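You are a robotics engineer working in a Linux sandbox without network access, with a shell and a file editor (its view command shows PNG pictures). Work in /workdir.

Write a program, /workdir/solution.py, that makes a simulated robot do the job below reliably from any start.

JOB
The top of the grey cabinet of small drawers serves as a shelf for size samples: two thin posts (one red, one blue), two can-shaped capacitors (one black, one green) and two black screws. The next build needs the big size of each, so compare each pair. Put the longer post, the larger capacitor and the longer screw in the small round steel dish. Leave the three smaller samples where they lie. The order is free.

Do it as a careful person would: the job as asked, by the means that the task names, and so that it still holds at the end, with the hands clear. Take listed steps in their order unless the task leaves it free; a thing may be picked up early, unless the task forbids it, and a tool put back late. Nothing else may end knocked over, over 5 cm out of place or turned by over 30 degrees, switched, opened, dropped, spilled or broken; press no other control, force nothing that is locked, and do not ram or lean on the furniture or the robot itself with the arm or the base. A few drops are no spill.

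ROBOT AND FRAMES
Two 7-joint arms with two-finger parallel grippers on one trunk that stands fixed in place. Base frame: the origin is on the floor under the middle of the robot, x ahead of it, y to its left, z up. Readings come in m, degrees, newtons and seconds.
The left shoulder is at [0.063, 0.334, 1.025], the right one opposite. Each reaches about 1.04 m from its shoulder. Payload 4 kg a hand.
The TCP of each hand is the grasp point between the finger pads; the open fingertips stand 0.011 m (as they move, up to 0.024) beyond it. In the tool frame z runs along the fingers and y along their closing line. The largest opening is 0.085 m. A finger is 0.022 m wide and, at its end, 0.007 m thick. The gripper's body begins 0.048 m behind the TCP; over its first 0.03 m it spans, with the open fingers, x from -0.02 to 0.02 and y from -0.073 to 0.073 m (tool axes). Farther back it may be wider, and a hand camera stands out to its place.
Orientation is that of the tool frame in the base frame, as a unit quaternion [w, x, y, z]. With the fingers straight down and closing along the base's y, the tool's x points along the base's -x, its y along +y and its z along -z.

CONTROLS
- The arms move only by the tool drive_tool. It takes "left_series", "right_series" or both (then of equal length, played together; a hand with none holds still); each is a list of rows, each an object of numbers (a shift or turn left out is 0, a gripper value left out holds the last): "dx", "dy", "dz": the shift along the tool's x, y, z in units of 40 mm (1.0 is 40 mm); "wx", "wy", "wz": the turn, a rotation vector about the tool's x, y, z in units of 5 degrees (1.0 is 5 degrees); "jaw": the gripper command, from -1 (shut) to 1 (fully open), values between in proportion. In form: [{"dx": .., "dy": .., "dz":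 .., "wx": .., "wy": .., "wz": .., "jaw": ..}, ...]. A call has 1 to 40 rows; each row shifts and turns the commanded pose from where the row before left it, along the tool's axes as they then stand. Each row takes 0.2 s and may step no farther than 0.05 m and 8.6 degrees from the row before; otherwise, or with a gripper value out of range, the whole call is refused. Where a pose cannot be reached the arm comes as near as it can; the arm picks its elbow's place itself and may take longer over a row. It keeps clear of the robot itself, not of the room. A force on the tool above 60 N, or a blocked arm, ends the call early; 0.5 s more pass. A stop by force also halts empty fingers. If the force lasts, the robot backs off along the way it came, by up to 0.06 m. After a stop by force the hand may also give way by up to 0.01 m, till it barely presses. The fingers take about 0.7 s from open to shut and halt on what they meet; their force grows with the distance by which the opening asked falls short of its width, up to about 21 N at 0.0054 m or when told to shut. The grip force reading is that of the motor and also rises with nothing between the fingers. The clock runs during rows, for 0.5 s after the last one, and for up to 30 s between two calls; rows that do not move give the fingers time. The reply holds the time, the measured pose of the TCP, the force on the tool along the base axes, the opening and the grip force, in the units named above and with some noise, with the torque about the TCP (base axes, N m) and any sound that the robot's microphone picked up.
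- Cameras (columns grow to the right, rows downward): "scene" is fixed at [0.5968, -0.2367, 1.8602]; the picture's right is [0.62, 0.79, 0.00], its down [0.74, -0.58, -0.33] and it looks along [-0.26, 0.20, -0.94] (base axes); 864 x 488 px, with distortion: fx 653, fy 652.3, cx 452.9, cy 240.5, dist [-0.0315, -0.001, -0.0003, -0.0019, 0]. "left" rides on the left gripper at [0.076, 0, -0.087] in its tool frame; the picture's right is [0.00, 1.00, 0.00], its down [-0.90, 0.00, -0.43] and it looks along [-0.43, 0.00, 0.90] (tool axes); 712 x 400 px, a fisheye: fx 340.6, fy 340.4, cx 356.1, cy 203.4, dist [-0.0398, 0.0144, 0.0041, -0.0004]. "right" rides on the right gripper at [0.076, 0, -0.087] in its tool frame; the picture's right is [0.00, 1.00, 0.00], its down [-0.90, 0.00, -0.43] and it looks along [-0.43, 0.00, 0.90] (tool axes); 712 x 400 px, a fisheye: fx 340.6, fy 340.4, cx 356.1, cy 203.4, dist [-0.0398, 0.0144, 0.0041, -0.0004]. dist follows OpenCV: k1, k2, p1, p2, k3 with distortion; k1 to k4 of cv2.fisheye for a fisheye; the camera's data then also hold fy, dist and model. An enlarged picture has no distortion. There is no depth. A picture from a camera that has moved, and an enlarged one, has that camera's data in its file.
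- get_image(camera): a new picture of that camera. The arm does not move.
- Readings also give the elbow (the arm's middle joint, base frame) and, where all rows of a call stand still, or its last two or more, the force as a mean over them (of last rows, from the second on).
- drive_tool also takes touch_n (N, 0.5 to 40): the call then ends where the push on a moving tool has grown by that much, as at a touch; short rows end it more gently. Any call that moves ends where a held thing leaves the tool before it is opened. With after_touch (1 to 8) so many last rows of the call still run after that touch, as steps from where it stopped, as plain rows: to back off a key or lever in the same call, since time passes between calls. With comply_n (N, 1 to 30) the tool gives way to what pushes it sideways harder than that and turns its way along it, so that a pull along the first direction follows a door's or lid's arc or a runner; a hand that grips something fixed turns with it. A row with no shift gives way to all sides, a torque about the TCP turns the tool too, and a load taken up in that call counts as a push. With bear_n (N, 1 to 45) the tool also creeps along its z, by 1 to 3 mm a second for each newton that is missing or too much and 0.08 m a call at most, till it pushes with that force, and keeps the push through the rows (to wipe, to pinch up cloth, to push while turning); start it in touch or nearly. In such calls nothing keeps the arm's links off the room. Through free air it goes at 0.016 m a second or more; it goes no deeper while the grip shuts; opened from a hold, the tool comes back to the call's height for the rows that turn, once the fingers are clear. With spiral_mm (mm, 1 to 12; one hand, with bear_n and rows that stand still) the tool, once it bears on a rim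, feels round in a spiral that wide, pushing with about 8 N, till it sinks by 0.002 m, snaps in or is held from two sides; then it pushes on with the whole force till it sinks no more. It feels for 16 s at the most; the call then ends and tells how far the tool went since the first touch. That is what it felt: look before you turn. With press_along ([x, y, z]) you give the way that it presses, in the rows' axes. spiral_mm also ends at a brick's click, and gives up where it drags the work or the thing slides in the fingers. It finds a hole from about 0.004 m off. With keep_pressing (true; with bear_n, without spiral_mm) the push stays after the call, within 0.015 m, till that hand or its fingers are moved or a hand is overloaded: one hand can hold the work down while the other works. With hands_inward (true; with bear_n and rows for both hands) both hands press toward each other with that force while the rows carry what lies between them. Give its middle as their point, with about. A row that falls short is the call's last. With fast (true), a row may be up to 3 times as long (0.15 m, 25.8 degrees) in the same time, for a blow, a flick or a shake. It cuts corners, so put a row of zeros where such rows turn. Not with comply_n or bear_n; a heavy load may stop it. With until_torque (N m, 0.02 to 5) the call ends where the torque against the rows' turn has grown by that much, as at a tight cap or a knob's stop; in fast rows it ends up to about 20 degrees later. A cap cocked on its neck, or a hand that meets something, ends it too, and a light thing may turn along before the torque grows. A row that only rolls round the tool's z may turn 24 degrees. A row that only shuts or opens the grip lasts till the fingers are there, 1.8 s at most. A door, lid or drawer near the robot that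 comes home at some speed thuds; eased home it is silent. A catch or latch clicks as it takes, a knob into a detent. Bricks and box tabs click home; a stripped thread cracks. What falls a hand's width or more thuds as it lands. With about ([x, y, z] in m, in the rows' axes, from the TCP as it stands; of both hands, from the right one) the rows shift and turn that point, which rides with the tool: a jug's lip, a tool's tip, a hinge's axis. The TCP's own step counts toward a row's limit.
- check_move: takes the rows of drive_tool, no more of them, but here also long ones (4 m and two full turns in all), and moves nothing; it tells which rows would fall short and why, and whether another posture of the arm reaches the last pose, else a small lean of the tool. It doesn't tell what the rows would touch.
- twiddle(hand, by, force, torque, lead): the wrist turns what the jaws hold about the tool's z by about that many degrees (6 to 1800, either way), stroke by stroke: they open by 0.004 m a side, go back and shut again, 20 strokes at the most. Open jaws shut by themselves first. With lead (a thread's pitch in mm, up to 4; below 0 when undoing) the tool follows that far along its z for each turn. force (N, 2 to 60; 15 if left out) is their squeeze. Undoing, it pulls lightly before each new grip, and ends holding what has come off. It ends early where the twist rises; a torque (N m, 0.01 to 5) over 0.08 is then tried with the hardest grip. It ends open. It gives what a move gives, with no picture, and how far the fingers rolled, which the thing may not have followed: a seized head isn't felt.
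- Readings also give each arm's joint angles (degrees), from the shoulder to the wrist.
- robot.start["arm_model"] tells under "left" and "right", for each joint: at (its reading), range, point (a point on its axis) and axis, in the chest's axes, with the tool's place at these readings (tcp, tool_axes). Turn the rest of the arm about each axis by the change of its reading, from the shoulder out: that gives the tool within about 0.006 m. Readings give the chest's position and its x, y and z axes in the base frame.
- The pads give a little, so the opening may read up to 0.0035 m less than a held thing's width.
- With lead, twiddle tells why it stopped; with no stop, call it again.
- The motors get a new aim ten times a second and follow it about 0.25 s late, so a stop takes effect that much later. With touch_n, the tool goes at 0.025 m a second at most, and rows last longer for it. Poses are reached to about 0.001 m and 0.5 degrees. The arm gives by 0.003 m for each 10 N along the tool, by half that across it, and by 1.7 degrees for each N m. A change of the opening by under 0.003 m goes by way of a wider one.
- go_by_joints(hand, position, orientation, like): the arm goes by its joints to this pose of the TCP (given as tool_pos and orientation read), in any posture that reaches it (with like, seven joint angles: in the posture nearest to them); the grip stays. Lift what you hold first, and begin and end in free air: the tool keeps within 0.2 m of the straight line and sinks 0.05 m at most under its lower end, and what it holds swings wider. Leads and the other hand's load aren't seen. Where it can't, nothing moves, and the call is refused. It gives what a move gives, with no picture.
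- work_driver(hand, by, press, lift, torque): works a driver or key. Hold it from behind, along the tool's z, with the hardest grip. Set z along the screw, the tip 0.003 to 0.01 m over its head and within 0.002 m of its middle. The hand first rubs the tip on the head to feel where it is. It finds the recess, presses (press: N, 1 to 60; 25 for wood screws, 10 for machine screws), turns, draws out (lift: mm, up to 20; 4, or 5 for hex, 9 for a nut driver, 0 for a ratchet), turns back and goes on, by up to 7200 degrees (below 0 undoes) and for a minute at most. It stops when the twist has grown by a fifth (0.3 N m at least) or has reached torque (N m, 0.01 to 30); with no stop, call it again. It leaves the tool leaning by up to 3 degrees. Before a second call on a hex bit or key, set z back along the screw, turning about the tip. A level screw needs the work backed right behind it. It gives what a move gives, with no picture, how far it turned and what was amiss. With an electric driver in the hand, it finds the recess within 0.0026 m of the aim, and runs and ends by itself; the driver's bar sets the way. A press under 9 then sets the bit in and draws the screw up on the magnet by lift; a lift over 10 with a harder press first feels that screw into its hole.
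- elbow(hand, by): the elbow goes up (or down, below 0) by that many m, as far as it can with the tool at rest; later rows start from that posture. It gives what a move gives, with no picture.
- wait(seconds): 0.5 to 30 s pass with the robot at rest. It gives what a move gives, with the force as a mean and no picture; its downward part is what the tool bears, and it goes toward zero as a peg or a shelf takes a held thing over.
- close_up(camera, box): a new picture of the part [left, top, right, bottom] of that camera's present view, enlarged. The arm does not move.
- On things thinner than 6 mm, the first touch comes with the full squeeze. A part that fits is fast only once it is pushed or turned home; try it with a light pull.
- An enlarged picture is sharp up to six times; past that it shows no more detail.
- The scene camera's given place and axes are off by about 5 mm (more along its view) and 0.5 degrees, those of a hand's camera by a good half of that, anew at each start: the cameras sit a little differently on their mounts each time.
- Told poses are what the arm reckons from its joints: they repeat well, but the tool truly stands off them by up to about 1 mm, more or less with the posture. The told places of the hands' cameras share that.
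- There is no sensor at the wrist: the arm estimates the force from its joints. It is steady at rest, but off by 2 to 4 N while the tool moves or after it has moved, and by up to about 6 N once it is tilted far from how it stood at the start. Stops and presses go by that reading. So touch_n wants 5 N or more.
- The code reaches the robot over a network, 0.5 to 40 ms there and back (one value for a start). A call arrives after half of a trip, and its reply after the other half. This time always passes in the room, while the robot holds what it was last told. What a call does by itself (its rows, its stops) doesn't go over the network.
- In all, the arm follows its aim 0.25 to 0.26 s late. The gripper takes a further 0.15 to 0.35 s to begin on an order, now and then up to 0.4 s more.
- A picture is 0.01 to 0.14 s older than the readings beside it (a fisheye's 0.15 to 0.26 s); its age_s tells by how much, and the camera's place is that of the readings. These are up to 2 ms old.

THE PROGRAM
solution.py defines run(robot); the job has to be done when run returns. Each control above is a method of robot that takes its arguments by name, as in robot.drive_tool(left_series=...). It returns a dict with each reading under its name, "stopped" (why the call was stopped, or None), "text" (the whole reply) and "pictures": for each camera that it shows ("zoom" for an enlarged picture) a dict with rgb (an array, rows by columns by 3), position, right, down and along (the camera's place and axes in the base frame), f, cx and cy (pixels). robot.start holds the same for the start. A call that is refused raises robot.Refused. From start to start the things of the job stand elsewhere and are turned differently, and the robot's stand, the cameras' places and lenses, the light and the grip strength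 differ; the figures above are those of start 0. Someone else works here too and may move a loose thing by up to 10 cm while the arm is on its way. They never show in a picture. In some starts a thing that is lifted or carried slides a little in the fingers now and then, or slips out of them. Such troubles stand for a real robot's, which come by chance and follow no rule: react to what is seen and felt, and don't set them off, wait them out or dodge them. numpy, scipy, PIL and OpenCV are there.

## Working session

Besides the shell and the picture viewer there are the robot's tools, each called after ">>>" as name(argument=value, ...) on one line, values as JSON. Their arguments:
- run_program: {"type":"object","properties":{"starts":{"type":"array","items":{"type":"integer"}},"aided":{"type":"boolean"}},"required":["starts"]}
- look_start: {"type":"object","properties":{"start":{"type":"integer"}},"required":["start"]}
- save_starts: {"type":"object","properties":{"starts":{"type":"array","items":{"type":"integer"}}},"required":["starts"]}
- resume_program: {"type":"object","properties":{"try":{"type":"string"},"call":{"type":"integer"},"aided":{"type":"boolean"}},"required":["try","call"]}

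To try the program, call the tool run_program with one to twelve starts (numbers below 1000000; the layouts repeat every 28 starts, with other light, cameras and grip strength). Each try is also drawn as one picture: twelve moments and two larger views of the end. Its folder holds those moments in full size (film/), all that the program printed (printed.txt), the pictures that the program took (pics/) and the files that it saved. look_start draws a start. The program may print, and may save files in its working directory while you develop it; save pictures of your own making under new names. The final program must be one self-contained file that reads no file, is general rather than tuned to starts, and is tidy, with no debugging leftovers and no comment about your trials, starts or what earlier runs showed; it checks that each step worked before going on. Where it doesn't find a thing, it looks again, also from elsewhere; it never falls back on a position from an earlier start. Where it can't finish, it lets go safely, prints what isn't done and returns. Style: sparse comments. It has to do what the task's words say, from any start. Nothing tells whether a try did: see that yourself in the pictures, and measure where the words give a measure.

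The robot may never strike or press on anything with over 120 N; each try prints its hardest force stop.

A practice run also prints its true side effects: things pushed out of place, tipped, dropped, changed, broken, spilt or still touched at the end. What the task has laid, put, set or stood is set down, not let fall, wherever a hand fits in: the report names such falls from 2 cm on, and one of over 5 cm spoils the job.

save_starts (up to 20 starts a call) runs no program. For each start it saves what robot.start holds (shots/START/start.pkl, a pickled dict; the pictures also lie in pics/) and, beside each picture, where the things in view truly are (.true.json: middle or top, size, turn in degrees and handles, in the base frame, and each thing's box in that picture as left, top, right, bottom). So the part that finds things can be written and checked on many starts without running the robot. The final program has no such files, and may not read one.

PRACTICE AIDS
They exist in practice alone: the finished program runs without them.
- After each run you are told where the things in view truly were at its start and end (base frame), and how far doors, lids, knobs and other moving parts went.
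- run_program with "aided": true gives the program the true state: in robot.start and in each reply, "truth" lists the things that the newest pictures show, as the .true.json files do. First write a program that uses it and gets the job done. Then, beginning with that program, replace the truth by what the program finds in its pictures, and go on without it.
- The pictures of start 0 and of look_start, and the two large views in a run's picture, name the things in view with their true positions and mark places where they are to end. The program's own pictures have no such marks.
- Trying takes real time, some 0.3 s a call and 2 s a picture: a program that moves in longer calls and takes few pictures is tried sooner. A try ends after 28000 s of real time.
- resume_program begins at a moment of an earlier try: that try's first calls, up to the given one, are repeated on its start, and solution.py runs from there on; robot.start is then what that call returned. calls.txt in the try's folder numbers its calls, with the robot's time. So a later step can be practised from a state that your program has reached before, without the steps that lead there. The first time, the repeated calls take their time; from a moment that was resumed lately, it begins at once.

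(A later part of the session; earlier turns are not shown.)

>>> run_program(starts=[0,1])

```text
start 0: the program ran to its end; ended at 137 s after 85 calls; force stops 0; side effects: none; picture: runs/006_start0/film.png
truly, at the start (base frame, m): long standoff middle [0.491, -0.078, 1.053], turned -90.0 degrees; steel parts dish middle [0.532, 0.2, 0.759], turned 26.0 degrees; large capacitor middle [0.492, -0.171, 1.056], turned -90.0 degrees; long screw middle [0.491, -0.274, 1.053], turned -90.0 degrees; ferrite ring middle [0.46, -0.234, 0.983], turned -84.0 degrees; small capacitor middle [0.551, -0.227, 1.054], turned -90.0 degrees; short standoff middle [0.551, -0.13, 1.053], turned -90.0 degrees; SPACERS drawer middle [0.514, -0.152, 0.999], slid to 0.0 (shut 0.0, open 0.125); FERRITES drawer middle [0.514, -0.249, 0.999], slid to 0.0 (shut 0.0, open 0.125); SKIDS drawer middle [0.514, -0.055, 0.999], slid to 0.0 (shut 0.0, open 0.125); short screw middle [0.551, -0.323, 1.053], turned -90.0 degrees; plug cover middle [0.46, -0.34, 0.985], turned -100.0 degrees; PLUG CAPS drawer middle [0.514, -0.346, 0.999], slid to 0.0 (shut 0.0, open 0.125); CAPS 1000 drawer middle [0.514, -0.152, 0.926], slid to 0.0 (shut 0.0, open 0.125); WASHERS drawer middle [0.514, -0.249, 0.926], slid to 0.0 (shut 0.0, open 0.125); CAPS 470 drawer middle [0.514, -0.055, 0.926], slid to 0.0 (shut 0.0, open 0.125)
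truly, at the end (base frame, m): long standoff middle [0.521, 0.199, 0.757], turned -90.0 degrees; steel parts dish middle [0.532, 0.2, 0.759], turned 26.0 degrees; large capacitor middle [0.534, 0.199, 0.76], turned -91.0 degrees; long screw middle [0.546, 0.2, 0.757], turned -89.0 degrees; plug cover middle [0.46, -0.34, 0.985], turned -100.0 degrees; PLUG CAPS drawer middle [0.514, -0.346, 0.999], slid to 0.0 (shut 0.0, open 0.125); short screw middle [0.551, -0.323, 1.053], turned -90.0 degrees; GROMMETS drawer middle [0.514, -0.346, 0.926], slid to 0.0 (shut 0.0, open 0.125); ferrite ring middle [0.46, -0.234, 0.983], turned -84.0 degrees; FERRITES drawer middle [0.514, -0.249, 0.999], slid to 0.0 (shut 0.0, open 0.125); small capacitor middle [0.551, -0.227, 1.054], turned -90.0 degrees; WASHERS drawer middle [0.514, -0.249, 0.926], slid to 0.0 (shut 0.0, open 0.125); POSTS 35 drawer middle [0.514, -0.346, 0.853], slid to 0.0 (shut 0.0, open 0.125); SPACERS drawer middle [0.514, -0.152, 0.999], slid to 0.0 (shut 0.0, open 0.125); short standoff middle [0.551, -0.13, 1.053], turned -90.0 degrees; small parts cabinet middle [0.52, -0.2, 0.9], turned -90.0 degrees
truly, parts that move: SPACERS drawer slides from 0 (shut) to 125 (open) mm: 0 at the start, 0 to 0 on the way, 0 at the end; FERRITES drawer slides from 0 (shut) to 125 (open) mm: 0 at the start, 0 to 0 on the way, 0 at the end; SKIDS drawer slides from 0 (shut) to 125 (open) mm: 0 at the start, 0 to 0 on the way, 0 at the end; PLUG CAPS drawer slides from 0 (shut) to 125 (open) mm: 0 at the start, 0 to 0 on the way, 0 at the end; CAPS 1000 drawer slides from 0 (shut) to 125 (open) mm: 0 at the start, 0 to 0 on the way, 0 at the end; WASHERS drawer slides from 0 (shut) to 125 (open) mm: 0 at the start, 0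 to 0 on the way, 0 at the end; CAPS 470 drawer slides from 0 (shut) to 125 (open) mm: 0 at the start, 0 to 0 on the way, 0 at the end; GROMMETS drawer slides from 0 (shut) to 125 (open) mm: 0 at the start, 0 to 0 on the way, 0 at the end
post: blue 37 mm against red 21 mm
screw: black 32 mm against black 11 mm
capacitor: green 22 mm against black 14 mm
all three are in the dish

start 1: the program ran to its end; ended at 160 s after 104 calls; force stops 0; side effects: none; picture: runs/006_start1/film.png
truly, at the start (base frame, m): long standoff middle [0.491, -0.028, 1.053], turned -90.0 degrees; steel parts dish middle [0.53, 0.245, 0.759], turned 178.0 degrees; large capacitor middle [0.492, -0.121, 1.056], turned -90.0 degrees; long screw middle [0.491, -0.224, 1.053], turned -90.0 degrees; SKIDS drawer middle [0.514, -0.005, 0.999], slid to 0.0 (shut 0.0, open 0.125); small capacitor middle [0.551, -0.177, 1.054], turned -90.0 degrees; ferrite ring middle [0.46, -0.184, 0.983], turned -84.0 degrees; short standoff middle [0.551, -0.08, 1.053], turned -90.0 degrees; FERRITES drawer middle [0.514, -0.199, 0.999], slid to 0.0 (shut 0.0, open 0.125); plug cover middle [0.46, -0.29, 0.985], turned -100.0 degrees; SPACERS drawer middle [0.514, -0.102, 0.999], slid to 0.0 (shut 0.0, open 0.125); PLUG CAPS drawer middle [0.514, -0.296, 0.999], slid to 0.0 (shut 0.0, open 0.125); CAPS 470 drawer middle [0.514, -0.005, 0.926], slid to 0.0 (shut 0.0, open 0.125); WASHERS drawer middle [0.514, -0.199, 0.926], slid to 0.0 (shut 0.0, open 0.125); CAPS 1000 drawer middle [0.514, -0.102, 0.926], slid to 0.0 (shut 0.0, open 0.125); GROMMETS drawer middle [0.514, -0.296, 0.926], slid to 0.0 (shut 0.0, open 0.125)
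truly, at the end (base frame, m): long standoff middle [0.518, 0.243, 0.757], turned -90.0 degrees; steel parts dish middle [0.53, 0.245, 0.759], turned 178.0 degrees; large capacitor middle [0.53, 0.243, 0.76], turned -90.0 degrees; long screw middle [0.542, 0.245, 0.757], turned -90.0 degrees; plug cover middle [0.46, -0.29, 0.985], turned -100.0 degrees; PLUG CAPS drawer middle [0.514, -0.296, 0.999], slid to 0.0 (shut 0.0, open 0.125); short screw middle [0.551, -0.273, 1.053], turned -90.0 degrees; GROMMETS drawer middle [0.514, -0.296, 0.926], slid to 0.0 (shut 0.0, open 0.125); ferrite ring middle [0.46, -0.184, 0.983], turned -84.0 degrees; FERRITES drawer middle [0.514, -0.199, 0.999], slid to 0.0 (shut 0.0, open 0.125); small capacitor middle [0.551, -0.177, 1.054], turned -90.0 degrees; POSTS 35 drawer middle [0.514, -0.296, 0.853], slid to 0.0 (shut 0.0, open 0.125); WASHERS drawer middle [0.514, -0.199, 0.926], slid to 0.0 (shut 0.0, open 0.125)
truly, parts that move: SKIDS drawer slides from 0 (shut) to 125 (open) mm: 0 at the start, 0 to 0 on the way, 0 at the end; FERRITES drawer slides from 0 (shut) to 125 (open) mm: 0 at the start, 0 to 0 on the way, 0 at the end; SPACERS drawer slides from 0 (shut) to 125 (open) mm: 0 at the start, 0 to 0 on the way, 0 at the end; PLUG CAPS drawer slides from 0 (shut) to 125 (open) mm: 0 at the start, 0 to 0 on the way, 0 at the end; CAPS 470 drawer slides from 0 (shut) to 125 (open) mm: 0 at the start, 0 to 0 on the way, 0 at the end; WASHERS drawer slides from 0 (shut) to 125 (open) mm: 0 at the start, 0 to 0 on the way, 0 at the end; CAPS 1000 drawer slides from 0 (shut) to 125 (open) mm: 0 at the start, 0 to 0 on the way, 0 at the end; GROMMETS drawer slides from 0 (shut) to 125 (open) mm: 0 at the start, 0 to 0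 on the way, 0 at the end
post: blue 37 mm against red 20 mm
screw: black 32 mm against black 9 mm
capacitor: green 21 mm against black 14 mm
the screw left the fingers
the screw left the fingers
all three are in the dish
```

```bash
cd /workdir && ls && cat build.sh && cat p1_head.py p2_vision.py
```

```text
aided_exp.py
base.py
build.sh
clean.py
dev_tail.py
mont.py
motion.py
p1_head.py
p2_vision.py
p3_arm.py
p4_job.py
pics
runs
shots
showdata.py
solution.py
start0
t_cal.py
t_close.py
t_col.py
t_dish0.py
t_screw.py
t_start.py
t_surv.py
tab.py
v
#!/bin/sh
cd /workdir
cat p1_head.py p2_vision.py p3_arm.py p4_job.py > clean.py
if [ "$1" = final ]; then cp clean.py solution.py; else cat clean.py dev_tail.py > solution.py; fi
python3 -c "import solution" && wc -l clean.py
"""Put the bigger sample of each pair from the cabinet's top into the steel dish."""
from dataclasses import dataclass
from functools import cached_property
from itertools import combinations, product

import cv2
import numpy as np
from scipy.spatial.transform import Rotation

TIP = 0.0244        # shut fingertips beyond the TCP
STROKE = 0.085
PAD = 0.011         # half the width of a finger
FINGER = 0.007      # its thickness at the end
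UP = np.array([0.0, 0.0, 1.0])
# Body, wrist and camera as balls (x, y, z, radius) in the tool's axes, from the shut fingertips.
BALLS = np.array([[0, 0, -0.135, 0.042], [0, 0, -0.18, 0.048], [0, 0, -0.24, 0.05], [0, 0, -0.31, 0.065],
                  [0.072, -0.012, -0.128, 0.028], [0.072, 0.012, -0.128, 0.028]])
# In the order of work: how far from the dish's middle each is laid, so that the fingers fit beside the others.
LANES = {'post': -0.012, 'screw': 0.012, 'capacitor': 0.0}


class Trouble(Exception):
    pass


# ---------------------------------------------------------------- geometry

def heading(v):
    return np.degrees(np.arctan2(v[1], v[0]))


def unit(deg):
    return np.array([np.cos(np.radians(deg)), np.sin(np.radians(deg))])


def basis(deg):
    return np.array([unit(deg), unit(deg + 90)])


def wrap(deg, span=360.0):
    return (deg + span / 2) % span - span / 2


def apart(a, b):
    return np.linalg.norm(np.asarray(a)[..., :2] - np.asarray(b)[..., :2], axis=-1)


def square(xy, z, half):
    return np.array([[xy[0] + i * half, xy[1] + j * half, z] for i, j in product((-1, 0, 1), repeat=2)])


def box_distance(points, low, high):
    out = np.maximum(low - points, points - high)
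    return np.linalg.norm(np.maximum(out, 0), axis=-1) + np.minimum(out.max(-1), 0)


def vertices(box):
    return np.array(list(product(*box.T)))


def tilt(lean):
    return Rotation.from_rotvec(np.radians([-lean[1], lean[0], 0.0])).as_matrix()


def axes(pose):
    """A pose is: fingertip x, y, z, heading of the camera's side, lean of the wrist toward x and y."""
    c, s = unit(pose[3])
    return tilt(pose[4:]) @ np.array([[c, s, 0], [s, -c, 0], [0, 0, -1.0]])


def lowest(pose):
    """The middle of the pads' lowest edge."""
    x = axes(pose)[:, 0]
    return pose[:3] - np.sign(x[2]) * PAD * x


def shifted(pose, xy):
    return pose + [xy[0], xy[1], 0, 0, 0, 0]


def raised(pose, dz):
    return pose + [0, 0, dz, 0, 0, 0]


def at_height(pose, z):
    return raised(pose, z - pose[2])


def shortfall(gap):
    """How far the fingertips fall back as they open."""
    return 0.057 - np.sqrt(0.057**2 - (gap / 2 - 0.005)**2)


def hand_boxes(gap, inner=None):
    """Pads, fingers and links as (low, high) from the shut fingertips; with inner, all they sweep in closing to it."""
    g, i = gap / 2, (gap if inner is None else inner) / 2
    right = np.array([((-PAD, i, -0.04), (PAD, g + FINGER, 0)),
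                      ((-0.007, i, -0.04), (0.007, g + 0.0135, -0.003)),
                      ((-0.011, i, -0.06), (0.011, g + 0.02, -0.03)),
                      ((-0.014, i, -0.09), (0.014, g + 0.045, -0.045)),
                      ((-0.02, 0.002, -0.11), (0.02, 0.073, -0.065))]) - [0, 0, shortfall(gap)]
    return np.concatenate([right, np.sort(right * [1, -1, 1], axis=1)])


def hand_balls(pose, gap):
    """The whole hand as balls in the base frame: middles and radii."""
    points = np.concatenate([BALLS[:, :3], *map(vertices, hand_boxes(gap))])
    return pose[:3] + points @ axes(pose).T, np.pad(BALLS[:, 3], (0, len(points) - len(BALLS)))


@dataclass(eq=False)
class Sample:
    colour: str
    length: float
    width: float
    xy: np.ndarray
    angle: float
    place: str = 'shelf'
    name: str = 'sample'

    def spine(self):
        return self.xy + np.outer(np.linspace(-0.5, 0.5, 13) * (self.length - self.width / 2), unit(self.angle))

    def distance(self, xy):
        half = np.array([self.length, self.width]) / 2
        return box_distance((xy - self.xy) @ basis(self.angle).T, -half, half)


@dataclass
class Shelf:
    """The cabinet's top; its own axes run across and along it."""
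    xy: np.ndarray
    half: np.ndarray
    angle: float
    z: float

    def local(self, xy):
        return (xy - self.xy) @ basis(self.angle).T

    def world(self, across, along):
        return self.xy + np.array([across, along]) @ basis(self.angle)

    def inset(self, xy):
        return -box_distance(self.local(xy), -self.half, self.half)

    def distance(self, points):
        p, half = np.column_stack([self.local(points[:, :2]), points[:, 2]]), self.half
        return box_distance(p, [-half[0] - 0.015, -half[1], 0.0], [*half, self.z])   # the handles stand out in front


@dataclass
class Dish:
    xy: np.ndarray
    radius: float
    rim: float


@dataclass
class Grip:
    pose: np.ndarray
    lean: float
    width: float
    gap: float
    room: float = 0.0


@dataclass
class Load:
    """What a hand holds: the pose in which it was taken, and how far its middle lies ahead of the pads."""
    arm: object
    pose: np.ndarray
    ahead: float



# ---------------------------------------------------------------- vision

def project(pic, points):
    d = np.asarray(points, float) - pic['position']
    x, y, z = d @ pic['right'], d @ pic['down'], d @ pic['along']
    if pic.get('model') == 'fisheye':
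        r = np.maximum(np.hypot(x, y), 1e-9)
        t = np.arctan2(r, z)
        gain = t * np.polyval([*pic['dist'][::-1], 1], t * t) / r
        x, y = x * gain, y * gain
    else:
        x, y = x / np.maximum(z, 1e-4), y / np.maximum(z, 1e-4)
        if pic.get('model') == 'radial':
            k1, k2, p1, p2, k3 = pic['dist']
            q = np.minimum(x * x + y * y, 2.0)
            gain = np.polyval([k3, k2, k1, 1], q)
            x, y = (x * gain + 2 * p1 * x * y + p2 * (q + 2 * x * x),
                    y * gain + 2 * p2 * x * y + p1 * (q + 2 * y * y))
    return np.stack([pic['cx'] + pic['f'] * x, pic['cy'] + pic.get('fy', pic['f']) * y], -1) - 0.5


def resample(image, pixels, border=cv2.BORDER_REPLICATE):
    return cv2.remap(image, np.clip(pixels, -9, 9999).astype(np.float32), None, cv2.INTER_LINEAR, borderMode=border)


def ramp(x, low, high):
    return np.clip((x - low) / (high - low), 0, 1)


class TopView:
    """A picture laid out to scale on a level plane; columns run along x, rows along y."""

    def __init__(self, pic, xy, z, half, res):
        self.eye, self.z, self.res = pic['position'], z, res
        self.origin = np.asarray(xy[:2]) - half
        steps = np.arange(int(2 * half / res) + 1) * res
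        self.grid = self.origin + np.stack(np.meshgrid(steps, steps), -1)
        pixels = project(pic, np.dstack([self.grid, np.full(self.grid.shape[:2], z)]))
        self.rgb = resample(cv2.GaussianBlur(pic['rgb'], (0, 0), 0.7), pixels)
        free = pic.get('free', np.full(pic['rgb'].shape[:2], 255, np.uint8))
        self.seen = resample(free, pixels, cv2.BORDER_CONSTANT) > 250
        self.log = np.log(self.rgb.astype(np.float32) + 10)

    def disc(self, diameter):
        n = int(diameter / self.res) | 1
        return cv2.getStructuringElement(cv2.MORPH_ELLIPSE, (n, n))

    def square(self, side):
        return np.ones([int(side / self.res) | 1] * 2, np.uint8)

    def at(self, image, xy):
        return resample(image.astype(np.float32), (xy - self.origin) / self.res, cv2.BORDER_CONSTANT)

    def ray(self, xy):
        d = np.append(xy, self.z) - self.eye
        return self.eye, d / np.linalg.norm(d)

    def wood(self):
        """How much each pixel looks like the bench, which is yellow or glares white, from 0 to 1."""
        yellow = np.minimum(self.log[..., 0], self.log[..., 1] + 0.1) - self.log[..., 2]
        glare = cv2.morphologyEx(ramp(self.rgb[..., :2].min(-1), 215.0, 240.0), cv2.MORPH_OPEN, self.square(0.02))
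        return ramp(cv2.GaussianBlur(yellow + 0.3 * glare, (0, 0), 1.0), -0.05, 0.35)

    @cached_property
    def tints(self):
        r, g, b = self.log.transpose(2, 0, 1)
        cast = cv2.morphologyEx(cv2.GaussianBlur(b - r, (0, 0), 1.5), cv2.MORPH_OPEN, self.square(0.014))
        vivid = ramp(np.ptp(self.rgb, axis=-1).astype(np.float32), 16, 32)
        return {'red': vivid * ramp(np.minimum(r - g - np.maximum(g - b, 0), r - b), 0.1, 0.35),
                'green': vivid * ramp(np.minimum(g - r - 0.15, g - b + 0.1), 0.08, 0.28),
                'blue': vivid * ramp(np.min([b - r - cast, b - r - 0.25, 1.5 * (b - g)], 0), 0.15, 0.4)}

    def evidence(self, colour, widest=0.008):
        """How much each pixel looks like a sample of that colour, from 0 to 1."""
        light = self.log.max(-1)
        smooth = cv2.GaussianBlur(light, (0, 0), 1.5)
        if colour in self.tints:
            tint = self.tints[colour]
            glint = ramp(light - cv2.morphologyEx(smooth, cv2.MORPH_OPEN, self.square(0.007)), 0.25, 0.5)
            return np.maximum(tint, glint * cv2.dilate(tint, self.disc(0.005))) * self.seen
        tint = cv2.GaussianBlur(np.max(list(self.tints.values()), 0), (0, 0), 2.0)
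        matt = cv2.morphologyEx(light, cv2.MORPH_OPEN, self.disc(0.0027))
        dark = (cv2.morphologyEx(smooth, cv2.MORPH_CLOSE, self.disc(widest)) - matt) * self.seen
        deepest = np.maximum(cv2.dilate(cv2.GaussianBlur(dark, (0, 0), 1.0), self.square(widest / 2)),
                             1.3 * cv2.dilate(tint, self.square(0.009)))
        return ramp(dark, 0.2, 0.4) * ramp(dark / np.maximum(deepest, 0.1), 0.45, 0.7) * ramp(-tint, -0.4, -0.1)


def meet(ray_a, ray_b):
    """Where two rays come nearest, and by how much they miss."""
    (p, u), (q, v) = ray_a, ray_b
    s, t = np.linalg.lstsq(np.column_stack([u, -v]), q - p, rcond=None)[0]
    a, b = p + s * u, q + t * v
    return (a + b) / 2, np.linalg.norm(a - b) if min(s, t) > 0 and u @ v < 0.99 else np.inf


def blobs(view, mask, colour):
    count, labels, stats, _ = cv2.connectedComponentsWithStats(mask.astype(np.uint8))
    for k in range(1, count):
        if 1.5e-5 < stats[k, cv2.CC_STAT_AREA] * view.res**2 < 1e-3:
            points = view.grid[labels == k]
            angle = heading(np.linalg.eigh(np.cov(points.T))[1][:, 1])
            low, high = np.percentile(points @ basis(angle).T, [0.5, 99.5], axis=0)
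            length = high[0] - low[0] + view.res
            yield Sample(colour, length, len(points) * view.res**2 / length, (low + high) / 2 @ basis(angle), angle)


def coloured_on_grey(view):
    for colour in ('red', 'green', 'blue'):
        for s in blobs(view, view.evidence(colour) > 0.4, colour):
            ring = s.xy + (s.length / 2 + 0.008) * unit(np.arange(0, 360, 10)).T[None]
            around = view.at(view.log, ring)[0]
            around = around[view.at(view.seen, ring)[0] > 0.9]
            if s.length < 0.06 and len(around) > 18:
                middle = np.median(around, 0)
                if -0.15 < middle[2] - middle[0] < 0.7 and np.mean(np.abs(around - middle).max(1) < 0.2) > 0.7:
                    yield s


def locate_samples(pics, bench):
    """A point among the coloured samples, by crossing the views; None if no two agree."""
    views = [TopView(pic, (0.55, 0.0), bench + 0.25, 0.6, 0.0012) for pic in pics]
    rays = [(s.colour, view.ray(s.xy)) for view in views for s in coloured_on_grey(view)]
    found = [meet(a, b) for (c, a), (d, b) in combinations(rays, 2) if c == d]
    found = [p for p, miss in found if miss < 0.025 and p[2] > bench + 0.08]
    groups = [[q for q in found if abs(q[2] - p[2]) < 0.025 and apart(p, q) < 0.35] for p in found]
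    return np.median(max(groups, key=len), 0) if groups else None


def outline(pic, seed, z):
    """The rectangle of the even surface round the seed; None if its four sides do not show."""
    view = TopView(pic, seed, z, 0.36, 0.001)
    even = np.log(cv2.medianBlur(view.rgb, 35).astype(np.float32) + 10)
    ways, radii = unit(np.arange(0, 360, 0.5)).T, np.arange(0.02, 0.36, 0.001)
    fan = seed[:2] + ways[:, None] * radii[:, None]
    rays = view.at(even, fan)
    jump = np.abs(rays[:, 4:] - rays[:, :-4]).max(-1)
    first = np.minimum((jump > 0.09).argmax(1), jump.shape[1] - 8)
    hit = first + np.array([row[k:k + 8].argmax() for row, k in zip(jump, first)]) + 2
    points = (ways * radii[hit, None])[(first > 0) & (view.at(view.seen, fan)[np.arange(len(hit)), hit + 1] > 0.9)]
    fits = []
    for angle in np.arange(-45, 45, 0.5):
        sides, counts = [], []
        for d in (points @ np.vstack([basis(angle), -basis(angle)]).T).T:
            votes = np.convolve(np.histogram(d, 360, (0, 0.36))[0], [1, 2, 2, 2, 1], 'same') / 2
            sides.append((votes.argmax() + 0.5) / 1000)
            counts.append(votes.max())
        fits.append((sum(counts), min(counts), angle, np.array(sides)))
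    _, weakest, angle, sides = max(fits, key=lambda fit: fit[0])
    half = (sides[:2] + sides[2:]) / 2
    if weakest < 12 or not 0.04 < half[0] < half[1]:
        return None
    return Shelf(seed[:2] + (sides[:2] - sides[2:]) / 2 @ basis(angle), half, angle, z)


def measure_pairs(view, shelf):
    """The posts, screws and capacitors, each pair as (smaller, bigger); None unless all six show."""
    inside = shelf.inset(view.grid) > 0.009
    masks = {c: (view.evidence(c) > 0.4) & inside for c in ('red', 'green', 'blue')}
    coloured = cv2.dilate(np.any(list(masks.values()), 0).astype(np.uint8), view.disc(0.008)) > 0
    masks['black'] = (view.evidence('black', 0.016) > 0.5) & inside & ~coloured
    found = {}
    for colour, mask in masks.items():
        mask = cv2.morphologyEx(mask.astype(np.uint8), cv2.MORPH_CLOSE, view.disc(0.0045))
        found[colour] = [s for s in blobs(view, mask, colour) if s.width > 0.002 and s.length > 0.006]
    shadows = [s for s in found['black'] if any(c.distance(s.xy) < 0.009 for c in found['green'])]
    if len(found['black']) > 3:
        found['black'] = [s for s in found['black'] if s not in shadows]
    if [len(found[c]) for c in masks] != [1, 1, 1, 3]:
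        return None
    black = sorted(found['black'], key=lambda s: s.width)
    pairs = {'post': found['red'] + found['blue'], 'screw': black[:2], 'capacitor': black[2:] + found['green']}
    return {name: sorted(pair, key=lambda s: s.length * (s.width**2 if name == 'capacitor' else 1))
            for name, pair in pairs.items()}


def find_sample(view, sample, allowed=True):
    """Middle and angle of a bar of the sample's colour and size; None if there is none."""
    mark = (view.evidence(sample.colour, sample.width + 0.006) * allowed).astype(np.float32)
    half = np.array([sample.length, sample.width]) / 2
    n = int((half[0] + 0.006) / view.res)
    cells = np.stack(np.meshgrid(*[np.arange(-n, n + 1) * view.res] * 2), -1)
    angles, scores = np.arange(0, 180, 7.5), []
    for angle in angles:
        out = box_distance(cells @ basis(angle).T, -half, half)
        body, ring = out < 0, (out > 0.001) & (out < 0.004)
        scores.append(cv2.filter2D(mark, -1, body / body.sum() - ring / ring.sum()))
    score, best = np.max(scores, 0), np.argmax(scores, 0)
    for _ in range(8):
        peak = np.unravel_index(score.argmax(), score.shape)
        if score[peak] < 0.4:
            break
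        fit = fit_bar(view, mark, view.grid[peak], angles[best[peak]], half)
        if fit:
            return fit
        score[apart(view.grid, view.grid[peak]) < half[0]] = 0
    return None


def fit_bar(view, mark, xy, angle, half):
    u = np.arange(-half[0] - 0.012, half[0] + 0.012, 0.00025)
    v = np.arange(-half[1] - 0.0015, half[1] + 0.0016, 0.00025)
    cells = np.stack(np.meshgrid(u, v), -1)
    for _ in range(3):
        patch = view.at(mark, xy + cells @ basis(angle))
        solid = (patch.sum(0) * 0.00025 > 0.6 * half[1]).astype(np.uint8)[None]
        runs = cv2.connectedComponents(cv2.morphologyEx(solid, cv2.MORPH_CLOSE, np.ones((1, 17))))[1][0]
        if not runs.any():
            return None
        run = runs == np.bincount(runs)[1:].argmax() + 1
        if run.sum() < 12:
            return None
        weight = patch[:, run].sum(0) + 1e-6
        slope, offset = np.polyfit(u[run], v @ patch[:, run] / weight, 1, w=np.sqrt(weight))
        middle = u[run].mean()
        xy = xy + np.array([middle, offset + slope * middle]) @ basis(angle)
        angle += np.degrees(np.arctan(slope))
    length, slant = np.ptp(u[run]), apart(xy, view.eye) / (view.eye[2] - view.z)
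    ends = xy + np.outer((-1, 1), unit(angle)) * (length / 2 + 0.0015)
    fits = abs(length - 2 * half[0]) < 0.0025 + 0.25 * half[0] + slant * half[1]
    return (xy, angle) if fits and view.at(view.seen, ends[None]).min() > 0.5 else None


def find_circles(view, radii, count=1):
    """Round, colourless things on the wooden bench, as (middle, radius, share of the rim that fits)."""
    wood = view.wood()
    skip = max(1, int(0.002 / view.res))
    grid, coarse, seen = (a[::skip, ::skip].astype(np.float32) for a in (view.grid, wood, view.seen))
    n = int((max(radii) + 0.006) / (skip * view.res))
    r = np.hypot(*np.meshgrid(*[np.arange(-n, n + 1) * skip * view.res] * 2))

    def mean(ring):
        share, total = (cv2.filter2D(a, -1, ring / ring.sum(), borderType=cv2.BORDER_CONSTANT)
                        for a in (seen, coarse * seen))
        return total / np.maximum(share, 0.05), share

    scores = []
    for radius in radii:
        (outer, share), (inner, _) = mean(np.abs(r - radius - 0.004) < 0.002), mean(np.abs(r - radius + 0.005) < 0.003)
        scores.append((outer - inner) * ramp(share, 0.15, 0.3))
    score, best = np.max(scores, 0), np.argmax(scores, 0)
    found = []
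    for _ in range(count + 3):
        peak = np.unravel_index(score.argmax(), score.shape)
        if score[peak] < 0.35 or len(found) == count:
            break
        found += fit_circle(view, wood, grid[peak], radii[best[peak]])
        score[apart(grid, grid[peak]) < max(radii)] = 0
    return found


def fit_circle(view, wood, xy, radius):
    ways, steps = unit(np.arange(0, 360, 3)).T, np.arange(-0.007, 0.007, 0.00025)
    fan = xy + ways[:, None] * (radius + steps)[:, None]
    whole = view.at(view.seen, fan).min(1) > 0.9
    rise = np.maximum(np.diff(view.at(wood, fan)), 0)
    edge = whole & (rise.sum(1) > 0.35)
    if edge.sum() < 30:
        return []
    points = xy + ways[edge] * (radius + rise[edge]**2 @ steps[1:] / (rise[edge]**2).sum(1))[:, None]
    for scale in (0.003, 0.002, 0.001, 0.001, 0.001, 0.001):
        d = apart(points, xy)
        weight = 1 / (1 + ((d - radius) / scale)**2)
        slopes = np.column_stack([(points - xy) / d[:, None], np.ones(len(d))])
        step = np.linalg.lstsq(slopes * weight[:, None], (d - radius) * weight, rcond=None)[0]
        xy, radius = xy + step[:2], radius + step[2]
    share = np.sum(np.abs(apart(points, xy) - radius) < 0.0007 + view.res) / whole.sum()
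    return [(xy, radius, share)] if share > 0.6 else []


def locate_dish(views):
    """The dish, by crossing the views; None if no two agree."""
    sightings = [(view.ray(xy), radius / (view.eye[2] - view.z), share) for view in views
                 for xy, radius, share in find_circles(view, np.arange(0.03, 0.052, 0.003), 3)]
    found = []
    for (a, size_a, share_a), (b, size_b, share_b) in combinations(sightings, 2):
        point, miss = meet(a, b)
        radii = size_a * (a[0][2] - point[2]), size_b * (b[0][2] - point[2])
        if miss < 0.03 and abs(radii[0] - radii[1]) < 0.004 and abs(point[2] - views[0].z) < 0.15:
            found.append((share_a + share_b - 10 * miss, Dish(point[:2], np.mean(radii), point[2])))
    return max(found, key=lambda f: f[0])[1] if found else None


def fingertip_offset(pic, tip, tool):
    """Where the shut fingertips show less where they should, in the tool's axes; None if unclear."""
    res, middle, half, seam = 0.0001, 220, 57, 7
    steps = np.arange(-middle, middle) * res
    face = tip + PAD * tool[:, 0] + steps[None, :, None] * tool[:, 1] + steps[:, None, None] * tool[:, 2]
    light = np.log(resample(cv2.GaussianBlur(pic['rgb'], (0, 0), 1.2), project(pic, face)).astype(np.float32) + 10)
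    across, along = (cv2.Sobel(light, cv2.CV_32F, *order) / 8 for order in ((1, 0), (0, 1)))
    sides = cv2.blur(np.minimum(np.abs(cv2.blur(across, (1, 30))).max(-1), 0.03), (5, 100))
    end = cv2.blur(np.minimum(np.abs(cv2.blur(along, (30, 1))).max(-1), 0.03), (2 * half, 5))
    at = middle + np.arange(-105, 106)
    scores = end[np.ix_(at, at)] + sum(sides[np.ix_(at - 55, at + y)] for y in (-half, -seam, seam, half)) / 2
    row, column = np.unravel_index(scores.argmax(), scores.shape)
    offset = np.array([0, steps[at[column]], steps[at[row]]])
    sight = tool.T @ (face[middle, middle] - pic['position'])
    return offset - sight * (offset @ sight) / (sight @ sight) if scores.max() > 0.025 else None


def free_of_hand(pic, tip, tool, gap):
    free = np.full(pic['rgb'].shape[:2], 255, np.uint8)
    for box in hand_boxes(gap):
        pixels = project(pic, tip + vertices(box + [[-0.001], [0.001]]) @ tool.T)
        cv2.fillConvexPoly(free, cv2.convexHull(np.clip(pixels, -9999, 9999).astype(np.int32)), 0)
    return free
```

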